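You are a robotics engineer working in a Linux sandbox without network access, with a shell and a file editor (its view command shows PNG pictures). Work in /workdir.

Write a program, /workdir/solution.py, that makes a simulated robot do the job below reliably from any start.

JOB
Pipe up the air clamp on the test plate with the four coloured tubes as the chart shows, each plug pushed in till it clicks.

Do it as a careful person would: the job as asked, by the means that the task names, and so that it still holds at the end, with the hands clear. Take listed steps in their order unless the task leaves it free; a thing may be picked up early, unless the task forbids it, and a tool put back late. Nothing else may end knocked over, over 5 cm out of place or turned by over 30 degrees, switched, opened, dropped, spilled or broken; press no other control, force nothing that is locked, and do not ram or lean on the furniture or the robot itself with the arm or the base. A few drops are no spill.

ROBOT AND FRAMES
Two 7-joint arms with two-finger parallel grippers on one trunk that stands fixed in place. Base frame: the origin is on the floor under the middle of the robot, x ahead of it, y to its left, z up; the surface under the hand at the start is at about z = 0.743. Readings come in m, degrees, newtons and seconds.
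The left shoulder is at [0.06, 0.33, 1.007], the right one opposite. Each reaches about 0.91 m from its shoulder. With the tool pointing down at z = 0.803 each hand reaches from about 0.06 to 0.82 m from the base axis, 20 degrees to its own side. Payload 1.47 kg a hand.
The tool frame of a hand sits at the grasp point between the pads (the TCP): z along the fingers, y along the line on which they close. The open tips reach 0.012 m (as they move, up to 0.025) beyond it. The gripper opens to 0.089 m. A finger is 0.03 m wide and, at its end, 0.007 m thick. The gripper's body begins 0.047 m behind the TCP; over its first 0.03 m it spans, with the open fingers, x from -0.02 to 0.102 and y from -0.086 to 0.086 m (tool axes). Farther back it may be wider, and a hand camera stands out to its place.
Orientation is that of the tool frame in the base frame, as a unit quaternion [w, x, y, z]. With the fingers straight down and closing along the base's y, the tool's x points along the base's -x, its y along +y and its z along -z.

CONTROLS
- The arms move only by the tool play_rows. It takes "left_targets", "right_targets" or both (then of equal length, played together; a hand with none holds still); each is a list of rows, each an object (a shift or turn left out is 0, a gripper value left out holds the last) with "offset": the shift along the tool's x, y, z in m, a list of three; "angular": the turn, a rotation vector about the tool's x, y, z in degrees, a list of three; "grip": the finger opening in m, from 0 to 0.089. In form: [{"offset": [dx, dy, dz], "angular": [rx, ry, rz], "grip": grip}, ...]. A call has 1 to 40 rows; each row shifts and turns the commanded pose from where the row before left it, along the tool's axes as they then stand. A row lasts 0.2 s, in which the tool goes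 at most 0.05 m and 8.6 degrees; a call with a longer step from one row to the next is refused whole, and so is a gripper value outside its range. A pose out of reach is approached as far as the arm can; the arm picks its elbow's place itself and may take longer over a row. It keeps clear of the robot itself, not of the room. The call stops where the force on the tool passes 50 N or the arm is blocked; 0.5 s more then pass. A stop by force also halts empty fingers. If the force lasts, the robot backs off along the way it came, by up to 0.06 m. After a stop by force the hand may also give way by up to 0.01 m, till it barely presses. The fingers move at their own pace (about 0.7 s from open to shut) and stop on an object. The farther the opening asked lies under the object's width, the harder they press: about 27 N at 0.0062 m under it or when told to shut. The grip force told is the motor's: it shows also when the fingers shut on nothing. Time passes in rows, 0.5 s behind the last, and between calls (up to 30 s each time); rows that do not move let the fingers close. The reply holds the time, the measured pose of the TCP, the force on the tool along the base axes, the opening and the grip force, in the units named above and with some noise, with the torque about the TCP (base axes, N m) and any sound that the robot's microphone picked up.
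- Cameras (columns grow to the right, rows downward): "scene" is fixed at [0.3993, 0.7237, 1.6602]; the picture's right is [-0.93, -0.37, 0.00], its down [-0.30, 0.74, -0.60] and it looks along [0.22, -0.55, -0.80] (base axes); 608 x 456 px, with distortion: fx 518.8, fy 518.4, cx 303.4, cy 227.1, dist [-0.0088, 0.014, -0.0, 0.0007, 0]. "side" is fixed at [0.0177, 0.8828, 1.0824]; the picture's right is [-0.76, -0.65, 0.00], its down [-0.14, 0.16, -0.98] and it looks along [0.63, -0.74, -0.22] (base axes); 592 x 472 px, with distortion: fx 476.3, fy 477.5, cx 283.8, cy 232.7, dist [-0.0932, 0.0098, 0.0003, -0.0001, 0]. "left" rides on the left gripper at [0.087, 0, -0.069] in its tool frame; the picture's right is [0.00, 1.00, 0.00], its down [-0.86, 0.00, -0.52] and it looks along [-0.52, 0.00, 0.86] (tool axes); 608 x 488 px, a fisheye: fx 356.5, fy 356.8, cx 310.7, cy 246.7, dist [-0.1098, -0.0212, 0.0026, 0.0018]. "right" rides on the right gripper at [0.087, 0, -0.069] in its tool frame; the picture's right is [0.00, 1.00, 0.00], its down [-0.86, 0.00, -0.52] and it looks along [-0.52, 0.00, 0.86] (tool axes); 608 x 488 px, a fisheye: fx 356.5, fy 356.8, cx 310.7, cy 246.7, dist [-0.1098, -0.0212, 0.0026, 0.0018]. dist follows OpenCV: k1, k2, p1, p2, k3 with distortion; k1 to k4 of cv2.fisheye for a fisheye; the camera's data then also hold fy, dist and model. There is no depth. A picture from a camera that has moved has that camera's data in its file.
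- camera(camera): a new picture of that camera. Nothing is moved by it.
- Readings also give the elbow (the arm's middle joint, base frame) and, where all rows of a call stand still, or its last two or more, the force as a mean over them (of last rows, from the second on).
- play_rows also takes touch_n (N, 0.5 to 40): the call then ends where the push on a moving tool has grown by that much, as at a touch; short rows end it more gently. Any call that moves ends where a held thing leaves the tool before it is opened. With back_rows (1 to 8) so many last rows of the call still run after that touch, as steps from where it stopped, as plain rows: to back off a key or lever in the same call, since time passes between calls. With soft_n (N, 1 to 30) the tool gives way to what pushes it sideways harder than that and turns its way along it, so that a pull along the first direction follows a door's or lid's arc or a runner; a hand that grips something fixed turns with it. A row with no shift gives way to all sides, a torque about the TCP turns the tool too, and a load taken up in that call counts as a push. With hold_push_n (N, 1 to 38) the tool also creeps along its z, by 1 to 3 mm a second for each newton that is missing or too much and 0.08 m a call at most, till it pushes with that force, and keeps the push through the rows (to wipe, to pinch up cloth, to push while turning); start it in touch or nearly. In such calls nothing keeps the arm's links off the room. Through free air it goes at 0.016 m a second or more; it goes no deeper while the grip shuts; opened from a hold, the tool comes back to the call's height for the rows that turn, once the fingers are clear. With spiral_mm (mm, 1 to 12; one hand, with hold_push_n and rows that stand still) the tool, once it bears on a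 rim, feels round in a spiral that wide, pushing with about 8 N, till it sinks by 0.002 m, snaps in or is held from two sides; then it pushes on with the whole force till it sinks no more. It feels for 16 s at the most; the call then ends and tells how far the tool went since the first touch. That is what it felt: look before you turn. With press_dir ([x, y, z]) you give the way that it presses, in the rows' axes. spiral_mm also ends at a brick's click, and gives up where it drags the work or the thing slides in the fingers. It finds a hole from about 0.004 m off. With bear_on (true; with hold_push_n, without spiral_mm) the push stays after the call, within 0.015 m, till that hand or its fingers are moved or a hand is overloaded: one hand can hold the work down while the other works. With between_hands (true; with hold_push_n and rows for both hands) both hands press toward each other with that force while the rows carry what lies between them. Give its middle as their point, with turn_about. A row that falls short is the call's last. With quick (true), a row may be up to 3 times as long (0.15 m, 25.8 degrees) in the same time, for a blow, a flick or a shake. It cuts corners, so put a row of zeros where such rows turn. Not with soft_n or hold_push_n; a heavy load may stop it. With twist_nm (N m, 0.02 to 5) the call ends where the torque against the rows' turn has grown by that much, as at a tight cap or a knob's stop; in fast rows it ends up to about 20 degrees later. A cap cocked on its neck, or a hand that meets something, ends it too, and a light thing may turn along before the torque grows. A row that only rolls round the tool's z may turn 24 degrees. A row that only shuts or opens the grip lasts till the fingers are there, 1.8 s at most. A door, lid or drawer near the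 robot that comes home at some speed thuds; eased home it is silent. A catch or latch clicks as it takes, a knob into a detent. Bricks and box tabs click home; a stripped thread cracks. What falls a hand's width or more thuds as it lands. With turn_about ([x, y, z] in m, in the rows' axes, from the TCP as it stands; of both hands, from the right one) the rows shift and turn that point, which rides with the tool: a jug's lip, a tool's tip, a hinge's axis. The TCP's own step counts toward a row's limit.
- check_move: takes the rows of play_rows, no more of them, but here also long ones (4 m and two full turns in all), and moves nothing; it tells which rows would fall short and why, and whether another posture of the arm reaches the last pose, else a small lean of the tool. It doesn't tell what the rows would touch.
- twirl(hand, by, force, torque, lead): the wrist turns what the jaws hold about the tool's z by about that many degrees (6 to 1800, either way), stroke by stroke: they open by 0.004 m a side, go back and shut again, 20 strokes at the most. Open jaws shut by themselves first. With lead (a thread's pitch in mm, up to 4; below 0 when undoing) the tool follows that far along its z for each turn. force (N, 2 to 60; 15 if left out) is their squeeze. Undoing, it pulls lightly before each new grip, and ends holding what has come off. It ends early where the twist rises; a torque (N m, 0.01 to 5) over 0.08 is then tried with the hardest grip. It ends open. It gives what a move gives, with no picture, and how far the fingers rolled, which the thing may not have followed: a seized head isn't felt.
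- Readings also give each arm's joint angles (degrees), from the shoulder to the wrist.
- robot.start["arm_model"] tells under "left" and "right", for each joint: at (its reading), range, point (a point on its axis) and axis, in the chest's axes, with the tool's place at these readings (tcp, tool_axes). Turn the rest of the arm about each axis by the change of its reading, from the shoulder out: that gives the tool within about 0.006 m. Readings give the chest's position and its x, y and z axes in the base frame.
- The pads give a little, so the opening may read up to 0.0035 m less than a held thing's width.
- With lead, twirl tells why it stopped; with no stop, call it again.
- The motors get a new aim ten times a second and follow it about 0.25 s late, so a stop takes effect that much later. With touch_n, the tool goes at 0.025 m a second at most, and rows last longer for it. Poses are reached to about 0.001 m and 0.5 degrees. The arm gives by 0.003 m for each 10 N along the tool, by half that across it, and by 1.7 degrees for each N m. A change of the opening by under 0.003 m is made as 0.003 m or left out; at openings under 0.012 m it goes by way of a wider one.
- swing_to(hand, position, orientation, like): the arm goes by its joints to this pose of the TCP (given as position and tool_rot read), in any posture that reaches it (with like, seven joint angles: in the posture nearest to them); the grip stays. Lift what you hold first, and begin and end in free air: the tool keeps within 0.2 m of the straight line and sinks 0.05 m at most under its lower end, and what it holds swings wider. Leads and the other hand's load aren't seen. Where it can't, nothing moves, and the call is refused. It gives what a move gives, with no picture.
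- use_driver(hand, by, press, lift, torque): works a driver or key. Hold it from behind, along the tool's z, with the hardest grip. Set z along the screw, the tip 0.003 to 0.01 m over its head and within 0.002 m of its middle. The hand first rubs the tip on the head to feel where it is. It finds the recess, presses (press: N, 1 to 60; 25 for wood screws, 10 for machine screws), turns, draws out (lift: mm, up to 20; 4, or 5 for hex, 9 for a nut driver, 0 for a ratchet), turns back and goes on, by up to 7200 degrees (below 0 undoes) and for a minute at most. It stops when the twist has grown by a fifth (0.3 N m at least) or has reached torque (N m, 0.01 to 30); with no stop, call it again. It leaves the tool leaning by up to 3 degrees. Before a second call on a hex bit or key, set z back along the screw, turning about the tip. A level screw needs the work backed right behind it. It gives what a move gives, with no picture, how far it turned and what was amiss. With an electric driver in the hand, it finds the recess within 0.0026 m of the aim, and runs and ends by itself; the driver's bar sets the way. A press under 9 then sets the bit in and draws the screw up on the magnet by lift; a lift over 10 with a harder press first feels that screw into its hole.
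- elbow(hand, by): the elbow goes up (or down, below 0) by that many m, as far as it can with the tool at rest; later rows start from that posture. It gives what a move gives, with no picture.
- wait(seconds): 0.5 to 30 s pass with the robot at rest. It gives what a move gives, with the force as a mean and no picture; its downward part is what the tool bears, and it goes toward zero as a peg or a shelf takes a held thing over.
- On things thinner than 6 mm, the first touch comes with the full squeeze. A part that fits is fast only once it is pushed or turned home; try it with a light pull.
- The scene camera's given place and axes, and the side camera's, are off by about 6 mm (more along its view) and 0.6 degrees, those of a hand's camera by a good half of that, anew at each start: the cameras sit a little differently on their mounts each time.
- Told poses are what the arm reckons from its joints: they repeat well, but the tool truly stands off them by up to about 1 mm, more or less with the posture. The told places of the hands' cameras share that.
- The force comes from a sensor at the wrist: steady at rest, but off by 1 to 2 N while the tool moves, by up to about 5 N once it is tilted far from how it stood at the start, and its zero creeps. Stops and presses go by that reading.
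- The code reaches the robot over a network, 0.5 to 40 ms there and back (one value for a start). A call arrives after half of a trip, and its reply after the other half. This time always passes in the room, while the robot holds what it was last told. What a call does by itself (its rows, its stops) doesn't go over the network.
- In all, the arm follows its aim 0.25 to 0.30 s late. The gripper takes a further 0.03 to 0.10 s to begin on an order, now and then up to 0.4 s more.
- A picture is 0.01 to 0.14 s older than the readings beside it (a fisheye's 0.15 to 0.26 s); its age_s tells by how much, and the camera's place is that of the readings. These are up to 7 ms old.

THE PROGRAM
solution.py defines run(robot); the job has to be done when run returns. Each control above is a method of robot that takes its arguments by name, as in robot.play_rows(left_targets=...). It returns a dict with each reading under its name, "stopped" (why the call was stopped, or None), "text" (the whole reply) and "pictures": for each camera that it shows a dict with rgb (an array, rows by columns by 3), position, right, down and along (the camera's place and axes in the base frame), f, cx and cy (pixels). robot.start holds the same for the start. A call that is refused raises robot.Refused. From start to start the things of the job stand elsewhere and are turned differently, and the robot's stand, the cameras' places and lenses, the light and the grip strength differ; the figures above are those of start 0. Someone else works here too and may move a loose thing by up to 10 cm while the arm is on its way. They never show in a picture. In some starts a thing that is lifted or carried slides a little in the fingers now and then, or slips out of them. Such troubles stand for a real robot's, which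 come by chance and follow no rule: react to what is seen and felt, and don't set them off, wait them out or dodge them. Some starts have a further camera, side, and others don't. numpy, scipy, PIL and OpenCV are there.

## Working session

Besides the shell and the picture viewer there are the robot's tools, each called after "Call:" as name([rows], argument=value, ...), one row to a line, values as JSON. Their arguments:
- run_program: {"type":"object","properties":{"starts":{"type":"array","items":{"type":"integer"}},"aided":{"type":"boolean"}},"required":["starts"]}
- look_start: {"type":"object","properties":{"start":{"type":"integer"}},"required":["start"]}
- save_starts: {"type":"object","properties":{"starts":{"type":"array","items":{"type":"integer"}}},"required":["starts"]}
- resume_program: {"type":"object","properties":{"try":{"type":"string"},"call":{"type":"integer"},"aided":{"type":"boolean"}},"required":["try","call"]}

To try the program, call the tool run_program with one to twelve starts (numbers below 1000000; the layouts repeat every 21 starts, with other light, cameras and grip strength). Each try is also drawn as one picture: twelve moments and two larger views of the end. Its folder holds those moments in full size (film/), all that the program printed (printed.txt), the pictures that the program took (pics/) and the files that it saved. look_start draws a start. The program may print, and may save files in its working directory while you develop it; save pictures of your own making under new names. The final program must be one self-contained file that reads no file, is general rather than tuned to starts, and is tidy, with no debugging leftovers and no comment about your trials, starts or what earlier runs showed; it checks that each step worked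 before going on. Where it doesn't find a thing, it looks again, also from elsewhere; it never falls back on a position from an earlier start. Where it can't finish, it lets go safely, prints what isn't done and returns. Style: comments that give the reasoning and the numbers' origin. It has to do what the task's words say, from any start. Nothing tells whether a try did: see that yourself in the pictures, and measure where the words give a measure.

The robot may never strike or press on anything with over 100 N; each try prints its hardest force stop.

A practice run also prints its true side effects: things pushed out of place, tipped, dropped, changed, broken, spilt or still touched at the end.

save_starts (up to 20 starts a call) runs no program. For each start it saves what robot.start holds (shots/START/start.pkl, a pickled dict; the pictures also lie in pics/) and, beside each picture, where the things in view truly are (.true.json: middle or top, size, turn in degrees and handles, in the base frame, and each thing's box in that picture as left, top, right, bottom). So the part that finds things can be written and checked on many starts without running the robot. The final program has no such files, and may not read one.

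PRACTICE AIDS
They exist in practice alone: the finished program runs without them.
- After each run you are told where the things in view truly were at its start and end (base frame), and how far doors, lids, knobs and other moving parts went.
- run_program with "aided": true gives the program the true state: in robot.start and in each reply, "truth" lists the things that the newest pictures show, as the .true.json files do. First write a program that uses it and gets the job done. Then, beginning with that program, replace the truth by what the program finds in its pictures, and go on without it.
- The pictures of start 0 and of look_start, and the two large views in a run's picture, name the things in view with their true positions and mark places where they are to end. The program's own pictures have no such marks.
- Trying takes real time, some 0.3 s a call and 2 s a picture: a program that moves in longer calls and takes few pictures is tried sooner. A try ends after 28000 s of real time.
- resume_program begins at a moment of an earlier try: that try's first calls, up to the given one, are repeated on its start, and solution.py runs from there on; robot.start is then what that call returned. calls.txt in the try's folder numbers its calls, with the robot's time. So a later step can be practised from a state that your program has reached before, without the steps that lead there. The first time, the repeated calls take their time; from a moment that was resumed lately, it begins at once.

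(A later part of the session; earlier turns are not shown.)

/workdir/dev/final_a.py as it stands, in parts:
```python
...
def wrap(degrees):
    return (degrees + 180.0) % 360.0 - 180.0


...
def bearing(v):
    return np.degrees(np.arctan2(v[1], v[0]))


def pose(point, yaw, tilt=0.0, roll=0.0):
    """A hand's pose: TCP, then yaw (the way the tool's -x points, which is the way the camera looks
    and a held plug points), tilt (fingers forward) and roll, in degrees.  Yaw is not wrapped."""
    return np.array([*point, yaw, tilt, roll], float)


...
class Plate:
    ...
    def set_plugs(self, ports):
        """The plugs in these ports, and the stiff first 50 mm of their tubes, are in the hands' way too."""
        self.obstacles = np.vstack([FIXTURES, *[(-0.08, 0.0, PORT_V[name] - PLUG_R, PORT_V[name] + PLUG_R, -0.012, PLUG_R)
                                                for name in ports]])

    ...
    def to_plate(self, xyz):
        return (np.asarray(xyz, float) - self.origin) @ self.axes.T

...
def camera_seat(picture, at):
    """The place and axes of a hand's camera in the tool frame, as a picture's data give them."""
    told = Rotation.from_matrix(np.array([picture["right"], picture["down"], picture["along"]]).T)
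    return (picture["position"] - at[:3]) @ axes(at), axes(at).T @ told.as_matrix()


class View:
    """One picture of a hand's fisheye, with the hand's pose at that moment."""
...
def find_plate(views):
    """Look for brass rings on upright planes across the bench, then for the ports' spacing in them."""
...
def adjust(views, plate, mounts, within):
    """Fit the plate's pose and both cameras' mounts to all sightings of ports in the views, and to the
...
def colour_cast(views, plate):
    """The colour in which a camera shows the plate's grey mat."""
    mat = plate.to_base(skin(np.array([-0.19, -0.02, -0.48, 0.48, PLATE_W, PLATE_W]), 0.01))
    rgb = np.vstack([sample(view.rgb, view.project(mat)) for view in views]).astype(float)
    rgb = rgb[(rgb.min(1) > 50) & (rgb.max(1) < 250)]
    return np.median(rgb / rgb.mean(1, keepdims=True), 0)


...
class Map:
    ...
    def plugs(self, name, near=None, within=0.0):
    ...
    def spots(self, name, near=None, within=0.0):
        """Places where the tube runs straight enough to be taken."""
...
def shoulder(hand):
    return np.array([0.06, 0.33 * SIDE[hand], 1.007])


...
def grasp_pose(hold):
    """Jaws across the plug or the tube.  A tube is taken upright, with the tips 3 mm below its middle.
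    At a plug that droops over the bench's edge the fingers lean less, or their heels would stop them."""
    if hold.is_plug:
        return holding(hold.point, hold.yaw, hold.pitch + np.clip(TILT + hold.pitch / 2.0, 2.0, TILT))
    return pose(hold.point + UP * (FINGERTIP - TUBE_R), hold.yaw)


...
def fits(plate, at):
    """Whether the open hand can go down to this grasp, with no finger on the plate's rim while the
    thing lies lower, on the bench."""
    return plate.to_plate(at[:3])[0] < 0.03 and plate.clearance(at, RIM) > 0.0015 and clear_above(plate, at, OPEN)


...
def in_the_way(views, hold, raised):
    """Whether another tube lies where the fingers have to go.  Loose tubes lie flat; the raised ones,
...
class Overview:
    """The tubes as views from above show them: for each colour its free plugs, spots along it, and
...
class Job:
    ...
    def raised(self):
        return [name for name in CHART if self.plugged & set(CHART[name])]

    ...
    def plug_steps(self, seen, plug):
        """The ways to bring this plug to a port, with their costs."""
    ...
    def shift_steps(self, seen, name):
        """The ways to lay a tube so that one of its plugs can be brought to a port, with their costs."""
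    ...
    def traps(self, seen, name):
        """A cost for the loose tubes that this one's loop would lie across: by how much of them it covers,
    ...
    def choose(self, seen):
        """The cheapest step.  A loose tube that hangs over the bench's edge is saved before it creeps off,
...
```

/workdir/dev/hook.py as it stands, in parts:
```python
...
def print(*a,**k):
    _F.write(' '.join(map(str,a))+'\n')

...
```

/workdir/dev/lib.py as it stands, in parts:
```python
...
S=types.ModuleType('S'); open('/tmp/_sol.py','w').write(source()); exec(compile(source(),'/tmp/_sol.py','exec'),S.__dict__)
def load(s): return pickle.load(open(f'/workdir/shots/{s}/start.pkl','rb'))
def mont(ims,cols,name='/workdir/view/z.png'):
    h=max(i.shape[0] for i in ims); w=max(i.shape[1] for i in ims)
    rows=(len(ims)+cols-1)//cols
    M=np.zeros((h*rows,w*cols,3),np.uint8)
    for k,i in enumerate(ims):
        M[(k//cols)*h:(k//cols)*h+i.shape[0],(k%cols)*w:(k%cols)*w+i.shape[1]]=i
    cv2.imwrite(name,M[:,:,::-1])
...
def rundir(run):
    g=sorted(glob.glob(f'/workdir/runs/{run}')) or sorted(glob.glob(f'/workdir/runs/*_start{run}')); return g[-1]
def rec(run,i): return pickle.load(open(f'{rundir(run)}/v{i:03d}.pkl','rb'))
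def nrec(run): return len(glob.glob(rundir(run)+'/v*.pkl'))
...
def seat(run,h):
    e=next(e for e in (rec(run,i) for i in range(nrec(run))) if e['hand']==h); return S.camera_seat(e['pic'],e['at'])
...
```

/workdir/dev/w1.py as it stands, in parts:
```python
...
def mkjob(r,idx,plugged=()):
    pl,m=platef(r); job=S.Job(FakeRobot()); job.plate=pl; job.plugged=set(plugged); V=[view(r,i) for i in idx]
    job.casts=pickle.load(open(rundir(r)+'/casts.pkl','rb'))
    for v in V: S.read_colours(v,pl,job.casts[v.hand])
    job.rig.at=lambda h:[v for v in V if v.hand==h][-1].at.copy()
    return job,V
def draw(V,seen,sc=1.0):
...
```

```bash
cd /workdir; for s in 221 251 228; do echo == $s; head -32 runs/027_start$s/printed.txt | cut -c1-150; done; cat dev/lib.py; cat dev/w1.py; cat dev/hook.py; cat dev/steps.sh
```

```text
== 221
left hand: blue plug at [0.556 0.375 0.752] to OUT
right hand: blue plug at [0.28  0.072 0.746] to P
  that failed: the fingers came down on something beside the blue plug at [0.278 0.072 0.739]
left hand: blue tube at [0.369 0.081 0.742] to a better place
right hand: blue plug at [ 0.326 -0.031  0.746] to P
left hand: yellow plug at [ 0.457 -0.132  0.752] to G
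left hand: yellow plug at [0.304 0.084 0.746] to M
right hand: red tube at [ 0.528 -0.226  0.748] to a better place
right hand: red plug at [ 0.482 -0.101  0.752] to NOSE
left hand: red plug at [ 0.308 -0.05   0.746] to A
left hand: green tube at [ 0.457 -0.011  0.748] to a better place
  that failed: the green tube at [ 0.457 -0.011  0.748] is gone, or there is no room beside it
right hand: green tube at [ 0.457 -0.011  0.748] to a better place
  that failed: the green tube at [ 0.457 -0.011  0.748] is gone, or there is no room beside it
left hand: green tube at [0.499 0.267 0.748] to a better place
  that failed: the green tube at [0.499 0.267 0.748] is gone, or there is no room beside it
left hand: green tube at [ 0.457 -0.011  0.748] to a better place
  that failed: the green tube at [ 0.457 -0.011  0.748] is gone, or there is no room beside it
left hand: green tube at [0.497 0.261 0.748] to a better place
  that failed: the green tube at [0.497 0.261 0.748] is gone, or there is no room beside it
left hand: green tube at [0.499 0.265 0.748] to a better place
  that failed: the green tube at [0.499 0.265 0.748] is gone, or there is no room beside it
left hand: green tube at [0.499 0.267 0.748] to a better place
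  that failed: the green tube at [0.499 0.267 0.748] is gone, or there is no room beside it
right hand: green tube at [ 0.457 -0.014  0.748] to a better place
  that failed: the green tube at [ 0.457 -0.014  0.748] is gone, or there is no room beside it
left hand: green tube at [0.497 0.259 0.748] to a better place
  that failed: the green tube at [0.497 0.259 0.748] is gone, or there is no room beside it
left hand: green tube at [0.499 0.267 0.748] to a better place
  that failed: the green tube at [0.499 0.267 0.748] is gone, or there is no room beside it
left hand: green tube at [0.499 0.267 0.748] to a better place
  that failed: the green tube at [0.499 0.267 0.748] is gone, or there is no room beside it
== 251
left hand: blue plug at [0.555 0.156 0.753] to OUT
right hand: blue plug at [ 0.382 -0.008  0.747] to P
right hand: yellow tube at [ 0.655 -0.338  0.75 ] to a better place
right hand: green plug at [ 0.634 -0.039  0.753] to B
right hand: yellow tube at [ 0.59  -0.286  0.75 ] to a better place
right hand: yellow tube at [ 0.535 -0.04   0.75 ] to a better place
  that failed: the yellow tube at [ 0.535 -0.04   0.75 ] is gone, or there is no room beside it
right hand: yellow tube at [ 0.534 -0.157  0.75 ] to a better place
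left hand: yellow plug at [0.458 0.145 0.747] to G
left hand: yellow plug at [0.395 0.096 0.747] to M
right hand: red plug at [ 0.449 -0.3    0.747] to NOSE
right hand: red tube at [ 0.383 -0.374  0.744] to a better place
right hand: red plug at [ 0.412 -0.143  0.747] to A
right hand: green plug at [0.61  0.004 0.753] to REAR
  that failed: another tube is too near the green plug at [0.609 0.006 0.758]
right hand: green plug at [0.61  0.004 0.753] to REAR
  that failed: another tube is too near the green plug at [0.608 0.006 0.758]
left hand: green tube at [ 0.596 -0.008  0.75 ] to a better place
  that failed: the green tube at [ 0.596 -0.008  0.75 ] is gone, or there is no room beside it
left hand: green tube at [ 0.596 -0.009  0.75 ] to a better place
  that failed: the green tube at [ 0.596 -0.009  0.75 ] is gone, or there is no room beside it
right hand: green plug at [0.61  0.005 0.753] to REAR
  that failed: another tube is too near the green plug at [0.609 0.006 0.758]
right hand: green plug at [0.61  0.005 0.753] to REAR
  that failed: another tube is too near the green plug at [0.608 0.006 0.758]
left hand: green tube at [ 0.596 -0.009  0.75 ] to a better place
  that failed: the green tube at [ 0.596 -0.009  0.75 ] is gone, or there is no room beside it
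right hand: green plug at [0.61  0.005 0.753] to REAR
  that failed: another tube is too near the green plug at [0.61  0.006 0.757]
right hand: green tube at [ 0.563 -0.076  0.75 ] to a better place
  that failed: the green tube at [ 0.563 -0.076  0.75 ] is gone, or there is no room beside it
left hand: green tube at [ 0.596 -0.009  0.75 ] to a better place
== 228
right hand: yellow tube at [ 0.618 -0.144  0.748] to a better place
left hand: yellow plug at [ 0.606 -0.059  0.752] to G
left hand: yellow plug at [0.39  0.262 0.746] to M
left hand: red tube at [ 0.689 -0.056  0.748] to a better place
right hand: red tube at [ 0.644 -0.308  0.748] to a better place
  that failed: the fingers came down on something beside the red tube at [ 0.644 -0.308  0.748]
left hand: red tube at [0.639 0.087 0.748] to a better place
right hand: red plug at [ 0.634 -0.337  0.752] to NOSE
left hand: red plug at [0.404 0.05  0.746] to A
left hand: blue plug at [0.565 0.071 0.752] to P
left hand: blue plug at [0.38  0.148 0.746] to OUT
left hand: green tube at [0.609 0.326 0.748] to a better place
  that failed: the green tube at [0.609 0.326 0.748] is gone, or there is no room beside it
left hand: green tube at [0.612 0.316 0.748] to a better place
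  that failed: the green tube at [0.612 0.316 0.748] is gone, or there is no room beside it
left hand: green tube at [0.609 0.329 0.748] to a better place
  that failed: the green tube at [0.609 0.329 0.748] is gone, or there is no room beside it
left hand: green tube at [0.609 0.328 0.748] to a better place
  that failed: the green tube at [0.609 0.328 0.748] is gone, or there is no room beside it
left hand: green tube at [0.611 0.322 0.748] to a better place
  that failed: the green tube at [0.611 0.322 0.748] is gone, or there is no room beside it
left hand: green tube at [0.611 0.32  0.748] to a better place
  that failed: the green tube at [0.611 0.32  0.748] is gone, or there is no room beside it
left hand: green tube at [0.609 0.326 0.748] to a better place
  that failed: the green tube at [0.609 0.326 0.748] is gone, or there is no room beside it
left hand: green tube at [0.609 0.326 0.748] to a better place
  that failed: the green tube at [0.609 0.326 0.748] is gone, or there is no room beside it
left hand: green tube at [0.612 0.316 0.748] to a better place
  that failed: the green tube at [0.612 0.316 0.748] is gone, or there is no room beside it
left hand: green tube at [0.609 0.328 0.748] to a better place
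  that failed: the green tube at [0.609 0.328 0.748] is gone, or there is no room beside it
left hand: green tube at [0.609 0.326 0.748] to a better place
import sys,glob,json,pickle,os,types,numpy as np,cv2
np.set_printoptions(suppress=True,precision=4,linewidth=170)
def source(): return ''.join(open(f).read() for f in sorted(glob.glob('/workdir/src/p*.py')))
S=types.ModuleType('S'); open('/tmp/_sol.py','w').write(source()); exec(compile(source(),'/tmp/_sol.py','exec'),S.__dict__)
def load(s): return pickle.load(open(f'/workdir/shots/{s}/start.pkl','rb'))
def mont(ims,cols,name='/workdir/view/z.png'):
    h=max(i.shape[0] for i in ims); w=max(i.shape[1] for i in ims)
    rows=(len(ims)+cols-1)//cols
    M=np.zeros((h*rows,w*cols,3),np.uint8)
    for k,i in enumerate(ims):
        M[(k//cols)*h:(k//cols)*h+i.shape[0],(k%cols)*w:(k%cols)*w+i.shape[1]]=i
    cv2.imwrite(name,M[:,:,::-1])
def label(im,t,sc=0.7):
    im=np.ascontiguousarray(im).copy(); cv2.putText(im,str(t),(5,20),0,sc,(255,0,255),2 if sc>0.5 else 1); return im
def rundir(run):
    g=sorted(glob.glob(f'/workdir/runs/{run}')) or sorted(glob.glob(f'/workdir/runs/*_start{run}')); return g[-1]
def rec(run,i): return pickle.load(open(f'{rundir(run)}/v{i:03d}.pkl','rb'))
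def nrec(run): return len(glob.glob(rundir(run)+'/v*.pkl'))
def platef(run):
    o,y,m=pickle.load(open(rundir(run)+'/plate.pkl','rb')); return S.Plate(o,y),m
import functools
@functools.lru_cache(None)
def seat(run,h):
    e=next(e for e in (rec(run,i) for i in range(nrec(run))) if e['hand']==h); return S.camera_seat(e['pic'],e['at'])
def view(run,i):
    e=rec(run,i); v=S.View(e['hand'],e['pic'],e['at'],e['width'],seat(run,e['hand']),platef(run)[1][e['hand']]); T=e['truth']; v.truth=(T['things'] if isinstance(T,dict) else T) or []; v.tag=e['tag']; return v
def overlay(v,p,k=4,half=0.04):
    c=v.project(p.point); n=int(half*v.focal[0]/np.linalg.norm(p.point-v.place)); k=150/n
    M=np.array([[k,0,150-k*c[0]],[0,k,150-k*c[1]]]); im=cv2.warpAffine(v.rgb,M,(300,300),flags=cv2.INTER_CUBIC)
    px=(np.mgrid[0:300,0:300][::-1].reshape(2,-1).T-150)/k+c
    for part in (S.STUB,S.SLEEVE,S.COLLAR,S.STEM):
        d=S.outline_distance(v,px,p.point,p.axis,part).reshape(300,300); im[abs(d)*k<0.5]=(255,0,255)
    return im
from lib import *
class FakeRobot:
    def __init__(s): s.start={}
def mkjob(r,idx,plugged=()):
    pl,m=platef(r); job=S.Job(FakeRobot()); job.plate=pl; job.plugged=set(plugged); V=[view(r,i) for i in idx]
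    job.casts=pickle.load(open(rundir(r)+'/casts.pkl','rb'))
    for v in V: S.read_colours(v,pl,job.casts[v.hand])
    job.rig.at=lambda h:[v for v in V if v.hand==h][-1].at.copy()
    return job,V
def draw(V,seen,sc=1.0):
    ims=[]
    for v in V:
        im=cv2.resize(v.rgb,None,fx=sc,fy=sc,interpolation=cv2.INTER_CUBIC)
        for c in seen.plugs:
            for s in seen.spots[c]: cv2.circle(im,tuple((v.project(s.point)*sc).astype(int).tolist()),1,(255,255,255),-1)
            for p in seen.plugs[c]:
                a,b=(v.project(np.array([p.point,p.point+0.04*p.axis]))*sc).astype(int).tolist(); cv2.arrowedLine(im,a,b,(255,0,255),1)
        ims.append(im)
    return ims
if __name__=='__main__':
    r=sys.argv[1]; idx=eval(sys.argv[2]); plugged=sys.argv[3].split(',') if len(sys.argv)>3 else []
    job,V=mkjob(r,idx,plugged); seen=S.Overview(V,job.plate,job.plugged)
    for c in seen.plugs:
        print(c,len(seen.spots[c]),seen.covered[c])
        for p in seen.plugs[c]:
            print('  ',p,job.plate.to_plate(p.point),round(p.yaw),round(p.quality,2),'fits',S.fits(job.plate,S.grasp_pose(p)),'inway',S.in_the_way(seen.nearest(p.point),p,job.raised()),[(round(k,1),s.hand[0],s.port) for k,s in job.plug_steps(seen,p)])
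        print('  tails',[(a,b,job.tails(c,a,b)) for a,b in (S.CHART[c],S.CHART[c][::-1])])
        print('  shift',sorted([(round(k,1),s.hand[0]) for k,s in job.shift_steps(seen,c)])[:3])
    mont(draw(V,seen),2)


# ---- development logging
import pickle as _pk
_LOG=[]; _TAG=['']
_F=open('dbg.txt','w',buffering=1)
def print(*a,**k):
    _F.write(' '.join(map(str,a))+'\n')

_look=Rig.look
def _look2(self,hand):
    v=_look(self,hand)
    pic=dict(self.now['pictures'][hand]); 
    _pk.dump(dict(hand=hand,pic=pic,at=v.at,mount=self.mounts[hand],tag=_TAG[0],truth=self.now.get('truth'),t=self.now.get('t'),width=self.now[hand+'_width']),open('v%03d.pkl'%len(_LOG),'wb'))
    print('   [pic %d %s %s t=%.1f]'%(len(_LOG),hand,_TAG[0],self.now.get('t',0)))
    _LOG.append(1)
    return v
Rig.look=_look2
_call=Rig.call
def _call2(self,tool,**a):
    r=_call(self,tool,**a)
    if tool not in('camera','check_move'):
        hs=[h for h in HANDS if h+'_targets' in a or a.get('hand')==h]
        ex=[l for l in r['text'].split('\n') if not l.startswith(('t:','left_','right_','chest','left joints allow','right joints allow','stops so far','stopped in','truth'))]
        print('   t%.1f %s'%(r.get('t',0),tool[:4]),*['%s %s w%.4f F%s J%s'%(h[0],np.r_[self.at(h)[:3].round(4),self.at(h)[3:].round(1)].tolist(),self.now[h+'_width'],self.now[h+'_wrist_force'],[round(j) for j in self.now[h+'_joint angles']]) for h in hs],(r['stopped'] or '')[:80],str(ex)[:300] if ex else '')
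    return r
Rig.call=_call2
np.set_printoptions(suppress=True,precision=4,linewidth=200)
_survey=survey
def survey(rig):
    plate,casts=_survey(rig)
    _pk.dump((plate.origin,plate.yaw,rig.mounts),open('plate.pkl','wb')); _pk.dump(casts,open('casts.pkl','wb'))
    print('plate',plate.origin,plate.yaw)
    return plate,casts
_take=Job.take
def _take2(self,hand,hold,grasp):
    print("hold", hold, round(hold.yaw), round(hold.pitch), round(hold.quality, 2))
    return _take(self,hand,hold,grasp)
Job.take=_take2
_ins=Job.insert; _PORT=['']
def _ins2(self,hand,colour,port,in_hand,lean):
    _PORT[0]=port; c=_ins(self,hand,colour,port,in_hand,lean); print("inserted",port,c); return c
Job.insert=_ins2
_held=held_plug
def held_plug(view,colour,in_hand):
    p=_held(view,colour,in_hand)
    print("port",_PORT[0],(((p.point-view.at[:3])@axes(view.at)-in_hand)*1000).round(1),round(p.pitch,1),round(p.quality,2),(in_hand-IN_HAND).round(4))
    return p
_run=run
def run(robot):
    import traceback,builtins
    try: _run(robot)
    except Exception:
        print(traceback.format_exc())
    builtins.print(''.join(l for l in open('dbg.txt') if not l.startswith(('   ','port ','hold ','left hand','right hand','plate')) and ' True' not in l)[-1000:])
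#!/bin/bash
# steps.sh RUN [maxlines]
awk '/\[pic /{p=$2} /heard: (pop|thud)|passed|blocked|left the|slip|out of reach/&&/^   t/{sub(/J\[[^]]*\]/,""); print "      !" substr($0,4,200)} !/^   /&&!/^port |^hold |^plate| True/{gsub(/ hand:| that failed:|the fingers |at |a better place/,""); gsub(/  +/," "); print p, substr($0,1,90)}' /workdir/runs/$1/dbg.txt | head -${2:-60}
```

```bash
cd /workdir; cat > dev/last.py <<'EOF'
import glob, cv2, numpy as np, sys
rows=[]
for r in sys.argv[1:]:
    d='/workdir/runs/'+r
    ims=[]
    for h in ('left','right'):
        fs = sorted(glob.glob(d+f'/pics/*_{h}.png'))
        ims.append((fs[-3:]))
    fs = sorted(ims[0]+ims[1])[-4:]
    row=[]
    for f in fs[-3:]:
        im=np.ascontiguousarray(cv2.imread(f)[::-1,::-1]); cv2.putText(im, r[-3:]+' '+f.split('/')[-1], (5,20), 0, 0.6, (0,255,255), 2); row.append(im)
    rows.append(np.hstack(row))
cv2.imwrite('/workdir/view/z.png', np.vstack(rows))
EOF
python3 dev/last.py 027_start221 027_start251
```

```text
(no output)
```

View /workdir/view/z.png

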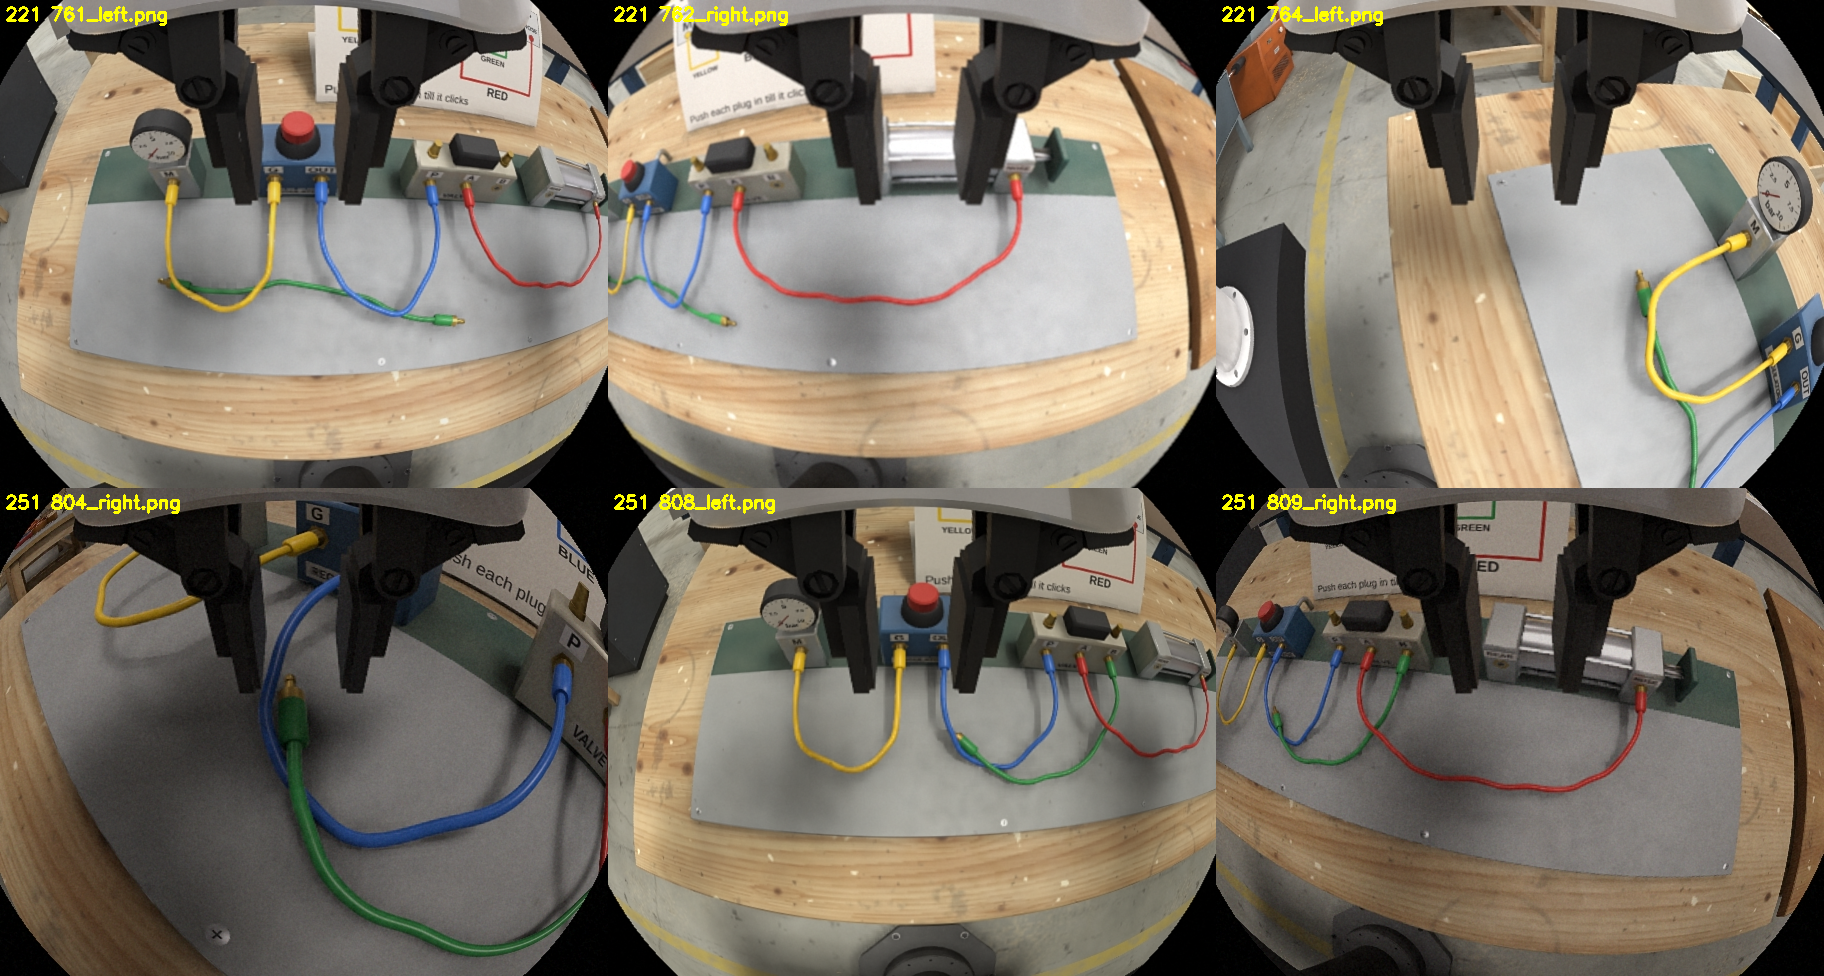

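```bash
cd /workdir/dev; cp -r ../src src_bak_027; cat ../runs/027_start221/pics/761_left.json; echo; ls ../runs/027_start221/pics | sed -n 1,60p | grep png | tr '\n' ' '; python3 - <<'EOF'
from lib import *
for r in sorted(glob.glob('/workdir/runs/025_*'))[:3]:
    r=r.split('/')[-1]
    for h in ('left','right'): print(r,h,seat(r,h)[0],seat(r,h)[1].ravel())
EOF
ls e*.py; cat e11.py | head -40
```

```text
{"position": [0.4174, 0.1511, 1.1245], "right": [0.0, 1.0, -0.0019], "down": [0.9438, 0.0006, 0.3304], "along": [0.3304, -0.0018, -0.9438], "f": 356.5, "cx": 310.7, "cy": 246.7, "fy": 356.8, "dist": [-0.1098, -0.0212, 0.0026, 0.0018], "model": "fisheye", "age_s": 0.177}
000_left.png 000_right.png 000_scene.png 000_side.png 002_left.png 003_right.png 005_left.png 006_right.png 009_left.png 010_right.png 012_left.png 013_right.png 015_left.png 016_right.png 019_left.png 020_right.png 023_left.png 026_left.png 037_left.png 061_left.png 062_right.png 067_right.png 073_right.png 084_left.png 085_right.png 087_left.png 091_left.png 104_left.png 105_right.png 108_right.png 025_start147 left [ 0.0856 -0.     -0.0687] [-0.     -0.856  -0.517   1.     -0.0006  0.0008 -0.001  -0.517   0.856 ]
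025_start147 right [ 0.0865  0.001  -0.0698] [ 0.0012 -0.8563 -0.5164  1.      0.0006  0.0012 -0.0007 -0.5164  0.8563]
025_start150 left [ 0.0864 -0.0014 -0.0677] [ 0.0001 -0.8552 -0.5183  1.      0.0003 -0.0003  0.0005 -0.5183  0.8552]
025_start150 right [ 0.0858 -0.0002 -0.0691] [ 0.0002 -0.8556 -0.5177  1.      0.0011 -0.0015  0.0019 -0.5177  0.8556]
025_start151 left [ 0.0885  0.0015 -0.0693] [ 0.0027 -0.8555 -0.5178  1.      0.0029  0.0004  0.0012 -0.5178  0.8555]
025_start151 right [ 0.0869 -0.0013 -0.07  ] [ 0.0025 -0.8567 -0.5158  1.      0.002   0.0015 -0.0002 -0.5158  0.8567]
e1.py
e10.py
e11.py
e12.py
e13.py
e2.py
e3.py
e4.py
e5.py
e6.py
e7.py
e8.py
e9.py
ed.py
exp_common.py


# ---- drop stress test
_N={}
_carry=Job.carry_out; _go=Rig.go; _ARM=[None]
def _carry2(self,step,guarded):
    rng=np.random.default_rng(int(self.rig.now['t']*1000))
    name=step.hold.colour; kind='shift' if not step.port else 'second' if name in self.raised() else 'first'
    n=_N.get((name,kind),0)
    want={'first':2 if name=='red' else 1,'second':1 if name=='red' else rng.random()<0.3,'shift':name not in self.raised() and rng.random()<0.5}[kind]
    _ARM[0]=(name,kind,1.0 if (name,kind,n)==('red','first',0) else rng.uniform(0.15,1.0)) if n<want else None
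    try: _carry(self,step,guarded)
    finally: _ARM[0]=None
def _go2(self,paths,**o):
    if _ARM[0] and o.get('turn')==7.0:
        name,kind,f=_ARM[0]; _ARM[0]=None; _N[name,kind]=_N.get((name,kind),0)+1
        (hand,path),=paths.items(); rows=rows_along([self.at(hand),*path],0.03,7.0); rows=rows[:max(1,int(f*len(rows)))]
        rows[-1]['grip']=0.022
        for k in range(0,len(rows),40):
            r=self.call('play_rows',**{hand+'_targets':rows[k:k+40]})
            if r['stopped']: break
        print('DROP',name,kind,round(f,2),self.at(hand).round(2))
        self.grip(hand,0.0) if False else None
        raise Trouble('dropped')
    return _go(self,paths,**o)
Job.carry_out=_carry2; Rig.go=_go2
def run(robot):
    import traceback,builtins
    try: _run(robot)
    except Exception:
        print(traceback.format_exc())
    builtins.print(''.join(l for l in open('dbg.txt') if l.startswith(('done','not done','stopped','Trace','pressing')))[-600:])
```

```bash
cd /workdir/dev; cat > conv.py <<'EOF'
# turn an unaided run's pics into the dev log format
from lib import *
from scipy.spatial.transform import Rotation
SEAT=np.array([0.087,0,-0.069]); SA=np.array([[0,-0.856,-0.517],[1,0,0],[0,-0.517,0.856]])
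def conv(r):
    d=rundir(r); fs=[f for f in sorted(glob.glob(d+'/pics/*.png'),key=lambda f:int(os.path.basename(f).split('_')[0])) if not os.path.basename(f).startswith('000')]
    calls=[l.split() for l in open(d+'/calls.txt')]; cams=[c for c in calls if c[-1]=='camera']
    assert len(cams)==len(fs),(len(cams),len(fs))
    V=[]
    for k,(f,c) in enumerate(zip(fs,cams)):
        hand=f[:-4].split('_')[-1]; pic={a:(np.array(b) if isinstance(b,list) else b) for a,b in json.load(open(f[:-4]+'.json')).items()}
        pic['rgb']=np.ascontiguousarray(cv2.imread(f)[:,:,::-1])
        T=Rotation.from_matrix(np.array([pic['right'],pic['down'],pic['along']]).T).as_matrix()@Rotation.from_matrix(SA).as_matrix().T
        p=pic['position']-T@SEAT; yaw,pitch,roll=Rotation.from_matrix(T*[-1,1,-1]).as_euler('ZYX',degrees=True)
        near=S.bearing(p-S.shoulder(hand))+180; at=S.pose(p,near+S.wrap(yaw-near),-pitch,roll)
        pickle.dump(dict(hand=hand,pic=pic,at=at,mount=None,tag=c[0],truth=None,t=float(c[1]),width=0.026),open(f'{d}/v{k:03d}.pkl','wb'))
        if k<10: V.append(S.View(hand,pic,at,0.026,S.camera_seat(pic,at),np.zeros(6)))
    pl=S.find_plate(V[:2]) or S.find_plate(V[:4]); m={h:np.zeros(6) for h in S.HANDS}
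    for w in (0.016,0.005): pl,m,n=S.adjust(V,pl,m,w)
    pickle.dump((pl.origin,pl.yaw,m),open(d+'/plate.pkl','wb'))
    pickle.dump({h:S.colour_cast([v for v in V if v.hand==h],pl) for h in S.HANDS},open(d+'/casts.pkl','wb'))
    print(r,pl.origin,pl.yaw,n)
for r in sys.argv[1:]: conv(r)
EOF
python3 conv.py $(cd ../runs; ls -d 026_* 027_*) 2>&1 | tail -25
cat > ov.py <<'EOF'
from lib import *
def overviews(r):
    R=[rec(r,i) for i in range(nrec(r))]; out=[]
    for i in range(10,len(R)-1):
        a,b=R[i],R[i+1]
        if a['hand']=='left' and b['hand']=='right' and abs(a['at'][4]+12)<2 and abs(b['at'][4]+12)<2 and abs(a['at'][2]-1.04)<0.01: out.append((i,a['tag'],b['tag']))
    return out
if __name__=='__main__':
    for r in sys.argv[1:]: print(r,[(i,b) for i,a,b in overviews(r)][:20])
EOF
python3 ov.py 027_start221 027_start251 027_start228
```

```text
026_start210 [0.7098 0.0503 0.79  ] -0.16753192991481872 {'left': 24, 'right': 18}
026_start211 [ 0.6599 -0.001   0.7901] 0.27552139532342534 {'left': 22, 'right': 20}
026_start212 [ 0.6603 -0.0502  0.7908] -0.11141518019579115 {'left': 19, 'right': 19}
026_start214 [ 0.7112 -0.0005  0.7907] -0.04883091764909083 {'left': 23, 'right': 19}
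026_start217 [ 0.6608 -0.0507  0.7911] -0.1479044341960445 {'left': 19, 'right': 19}
026_start219 [ 0.7102 -0.1494  0.7904] -0.14957976716244975 {'left': 22, 'right': 17}
026_start220 [ 0.6099 -0.0514  0.7912] 0.24997855674259484 {'left': 25, 'right': 19}
026_start225 [ 0.6602 -0.1505  0.7914] 0.28014835949271155 {'left': 12, 'right': 19}
026_start226 [0.7095 0.001  0.7901] -0.26740636125583206 {'left': 24, 'right': 20}
026_start227 [ 0.7088 -0.0497  0.7904] -0.05776757639317488 {'left': 20, 'right': 18}
026_start230 [ 0.7106 -0.1514  0.7909] 0.06319554851158916 {'left': 23, 'right': 18}
027_start213 [0.6605 0.0002 0.7906] -0.2498234957966373 {'left': 23, 'right': 21}
027_start216 [0.6602 0.0502 0.7912] -0.22201070835620315 {'left': 22, 'right': 19}
027_start218 [0.66   0.0501 0.7907] -0.08346667607571796 {'left': 23, 'right': 18}
027_start221 [ 0.6087 -0.0496  0.7904] 0.09671451176002259 {'left': 24, 'right': 19}
027_start222 [ 0.6607 -0.0502  0.7912] -0.2053465531178586 {'left': 23, 'right': 19}
027_start223 [ 0.6601 -0.0503  0.7896] 0.06331236007521786 {'left': 22, 'right': 20}
027_start224 [ 0.7101 -0.0016  0.7904] 0.20627223771946165 {'left': 23, 'right': 20}
027_start228 [0.7083 0.0501 0.7902] 0.344874202452966 {'left': 23, 'right': 18}
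027_start229 [ 0.7095 -0.0994  0.7908] -0.15204160606791176 {'left': 19, 'right': 19}
027_start236 [0.7108 0.0497 0.7908] -0.11596336110214746 {'left': 21, 'right': 17}
027_start246 [ 0.6606 -0.1507  0.7905] -0.022549604883819043 {'left': 23, 'right': 19}
027_start251 [ 0.7105 -0.15    0.7915] -0.2857971000716537 {'left': 21, 'right': 14}
027_start221 [(10, '18'), (15, '52'), (19, '70'), (23, '87'), (28, '119'), (33, '153'), (38, '187'), (42, '206'), (47, '243'), (52, '282'), (55, '288'), (58, '295'), (61, '301'), (64, '307'), (67, '313'), (70, '319'), (73, '325'), (76, '331'), (79, '337'), (82, '343')]
027_start251 [(10, '19'), (15, '51'), (20, '86'), (22, '100'), (27, '131'), (31, '147'), (35, '158'), (39, '176'), (44, '211'), (49, '247'), (54, '278'), (58, '295'), (63, '328'), (65, '331'), (67, '334'), (71, '345'), (73, '348'), (75, '351'), (79, '361'), (81, '364')]
027_start228 [(10, '18'), (14, '34'), (19, '71'), (24, '106'), (26, '119'), (28, '130'), (30, '144'), (35, '176'), (40, '210'), (45, '245'), (50, '280'), (53, '286'), (56, '292'), (59, '298'), (62, '304'), (65, '310'), (68, '316'), (71, '322'), (74, '328'), (77, '334')]
```

```bash
cd /workdir/dev; cat > w2.py <<'EOF'
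from w1 import *
def show(r,i,plugged):
    job,V=mkjob(r,[i,i+1],plugged); job.plate.set_plugs(job.plugged); seen=S.Overview(V,job.plate,job.plugged)
    print('==',r,i,plugged)
    for c in seen.plugs:
        depths=[-job.plate.to_plate(h.point)[0] for h in seen.spots[c]+seen.plugs[c]] or [0.2]
        print(c,'spots',len(seen.spots[c]),'cov',seen.covered[c],'depth %.2f'%(min(np.median(depths),0.18)/0.08),'traps %.1f'%job.traps(seen,c))
        for p in seen.plugs[c]:
            print('  ',job.plate.to_plate(p.point)[:2].round(3),round(p.yaw),'fits',S.fits(job.plate,S.grasp_pose(p)),'inway',S.in_the_way(seen.views,p,job.raised()),sorted([(round(float(k),1),s.hand[0],s.port) for k,s in job.plug_steps(seen,p)])[:2])
        print('   shift',sorted([(round(float(k),1),s.hand[0]) for k,s in job.shift_steps(seen,c)])[:2])
    s=job.choose(seen); print('->',s and (s.hand,s.hold,s.port))
    return draw(V,seen)
if __name__=='__main__':
    ims=[]
    for a in sys.argv[1:]:
        r,i,p=a.split(':'); ims+=[im[::-1,::-1] for im in show(r,int(i),p.split(',') if p else [])]
    mont(ims,2 if len(ims)<=6 else 4)
EOF
python3 w2.py 027_start221:10: 027_start221:28:OUT,P 027_start228:10: 027_start228:40:G,M,A,NOSE
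```

```text
== 027_start221 10 []
yellow spots 12 cov True depth 1.82 traps 2.0
   [-0.154 -0.082] 91 fits True inway False [(0.5, 'l', 'G'), (0.6, 'l', 'G')]
   shift [(1.0, 'r'), (1.0, 'r')]
blue spots 18 cov False depth 0.61 traps 4.2
   [-0.057  0.104] 270 fits True inway False [(0.1, 'r', 'OUT'), (0.2, 'r', 'P')]
   [-0.052  0.425] 88 fits True inway False [(0.1, 'l', 'OUT'), (0.3, 'l', 'P')]
   shift [(2.1, 'l'), (2.1, 'l')]
red spots 23 cov False depth 1.27 traps 4.8
   [-0.114  0.042] 91 fits True inway False [(0.8, 'r', 'NOSE'), (1.9, 'l', 'A')]
   shift [(1.3, 'r'), (1.3, 'r')]
green spots 18 cov False depth 1.40 traps 5.1
   [-0.108  0.336] 81 fits True inway False [(0.4, 'l', 'B'), (0.5, 'l', 'B')]
   [-0.153  0.029] 263 fits True inway False [(0.1, 'r', 'REAR'), (0.4, 'r', 'B')]
   shift [(0.8, 'l'), (0.8, 'l')]
-> ('left', blue plug at [0.556 0.375 0.753], 'OUT')
== 027_start221 28 ['OUT', 'P']
yellow spots 13 cov False depth 1.79 traps 4.2
   [-0.154 -0.081] 91 fits True inway False [(0.7, 'l', 'G'), (0.7, 'l', 'G')]
   shift [(1.3, 'r'), (1.3, 'r')]
red spots 23 cov False depth 1.27 traps 4.7
   [-0.114  0.042] 91 fits False inway False []
   shift [(1.0, 'r'), (1.0, 'r')]
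green spots 13 cov True depth 1.40 traps 7.8
   [-0.109  0.337] 81 fits True inway False [(0.4, 'l', 'B'), (0.5, 'l', 'B')]
   [-0.153  0.029] 263 fits False inway False []
   shift [(0.9, 'r'), (1.0, 'l')]
-> ('left', yellow plug at [ 0.455 -0.131  0.753], 'G')
== 027_start228 10 []
yellow spots 18 cov False depth 1.08 traps 2.2
   [-0.157 -0.33 ] 254 fits True inway False []
   [-0.063 -0.031] 72 fits False inway False []
   shift [(1.6, 'r'), (1.6, 'r')]
blue spots 17 cov False depth 1.68 traps 3.8
   [-0.147  0.344] 92 fits True inway False [(0.4, 'l', 'P'), (0.5, 'l', 'P')]
   [-0.135  0.023] 274 fits True inway False [(0.6, 'l', 'P'), (0.8, 'l', 'P')]
   shift [(0.7, 'l'), (0.7, 'l')]
red spots 25 cov True depth 0.35 traps 5.0
   [-0.028  0.074] 87 fits False inway False []
   [-0.054 -0.387] 268 fits False inway False []
   shift []
green spots 16 cov False depth 0.95 traps 4.8
   [-0.101  0.394] 94 fits True inway False [(0.6, 'l', 'B'), (0.6, 'l', 'B')]
   [-0.075  0.085] 276 fits True inway False [(0.8, 'l', 'B'), (0.8, 'l', 'B')]
   shift [(1.2, 'l'), (1.3, 'l')]
-> ('right', yellow tube at [ 0.619 -0.144  0.749], None)
== 027_start228 40 ['G', 'M', 'A', 'NOSE']
blue spots 18 cov False depth 1.75 traps 0.7
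   [-0.145  0.345] 91 fits False inway False []
   [-0.143  0.022] 274 fits True inway False [(0.6, 'l', 'P'), (0.8, 'l', 'P')]
   shift [(1.5, 'l'), (1.5, 'l')]
green spots 18 cov True depth 1.17 traps 0.0
   [-0.131  0.093] 257 fits True inway True []
   [-0.097  0.397] 91 fits True inway False [(0.6, 'l', 'B'), (0.6, 'l', 'B')]
   shift [(1.3, 'l'), (1.4, 'l')]
-> ('left', blue plug at [0.565 0.071 0.753], 'P')
```

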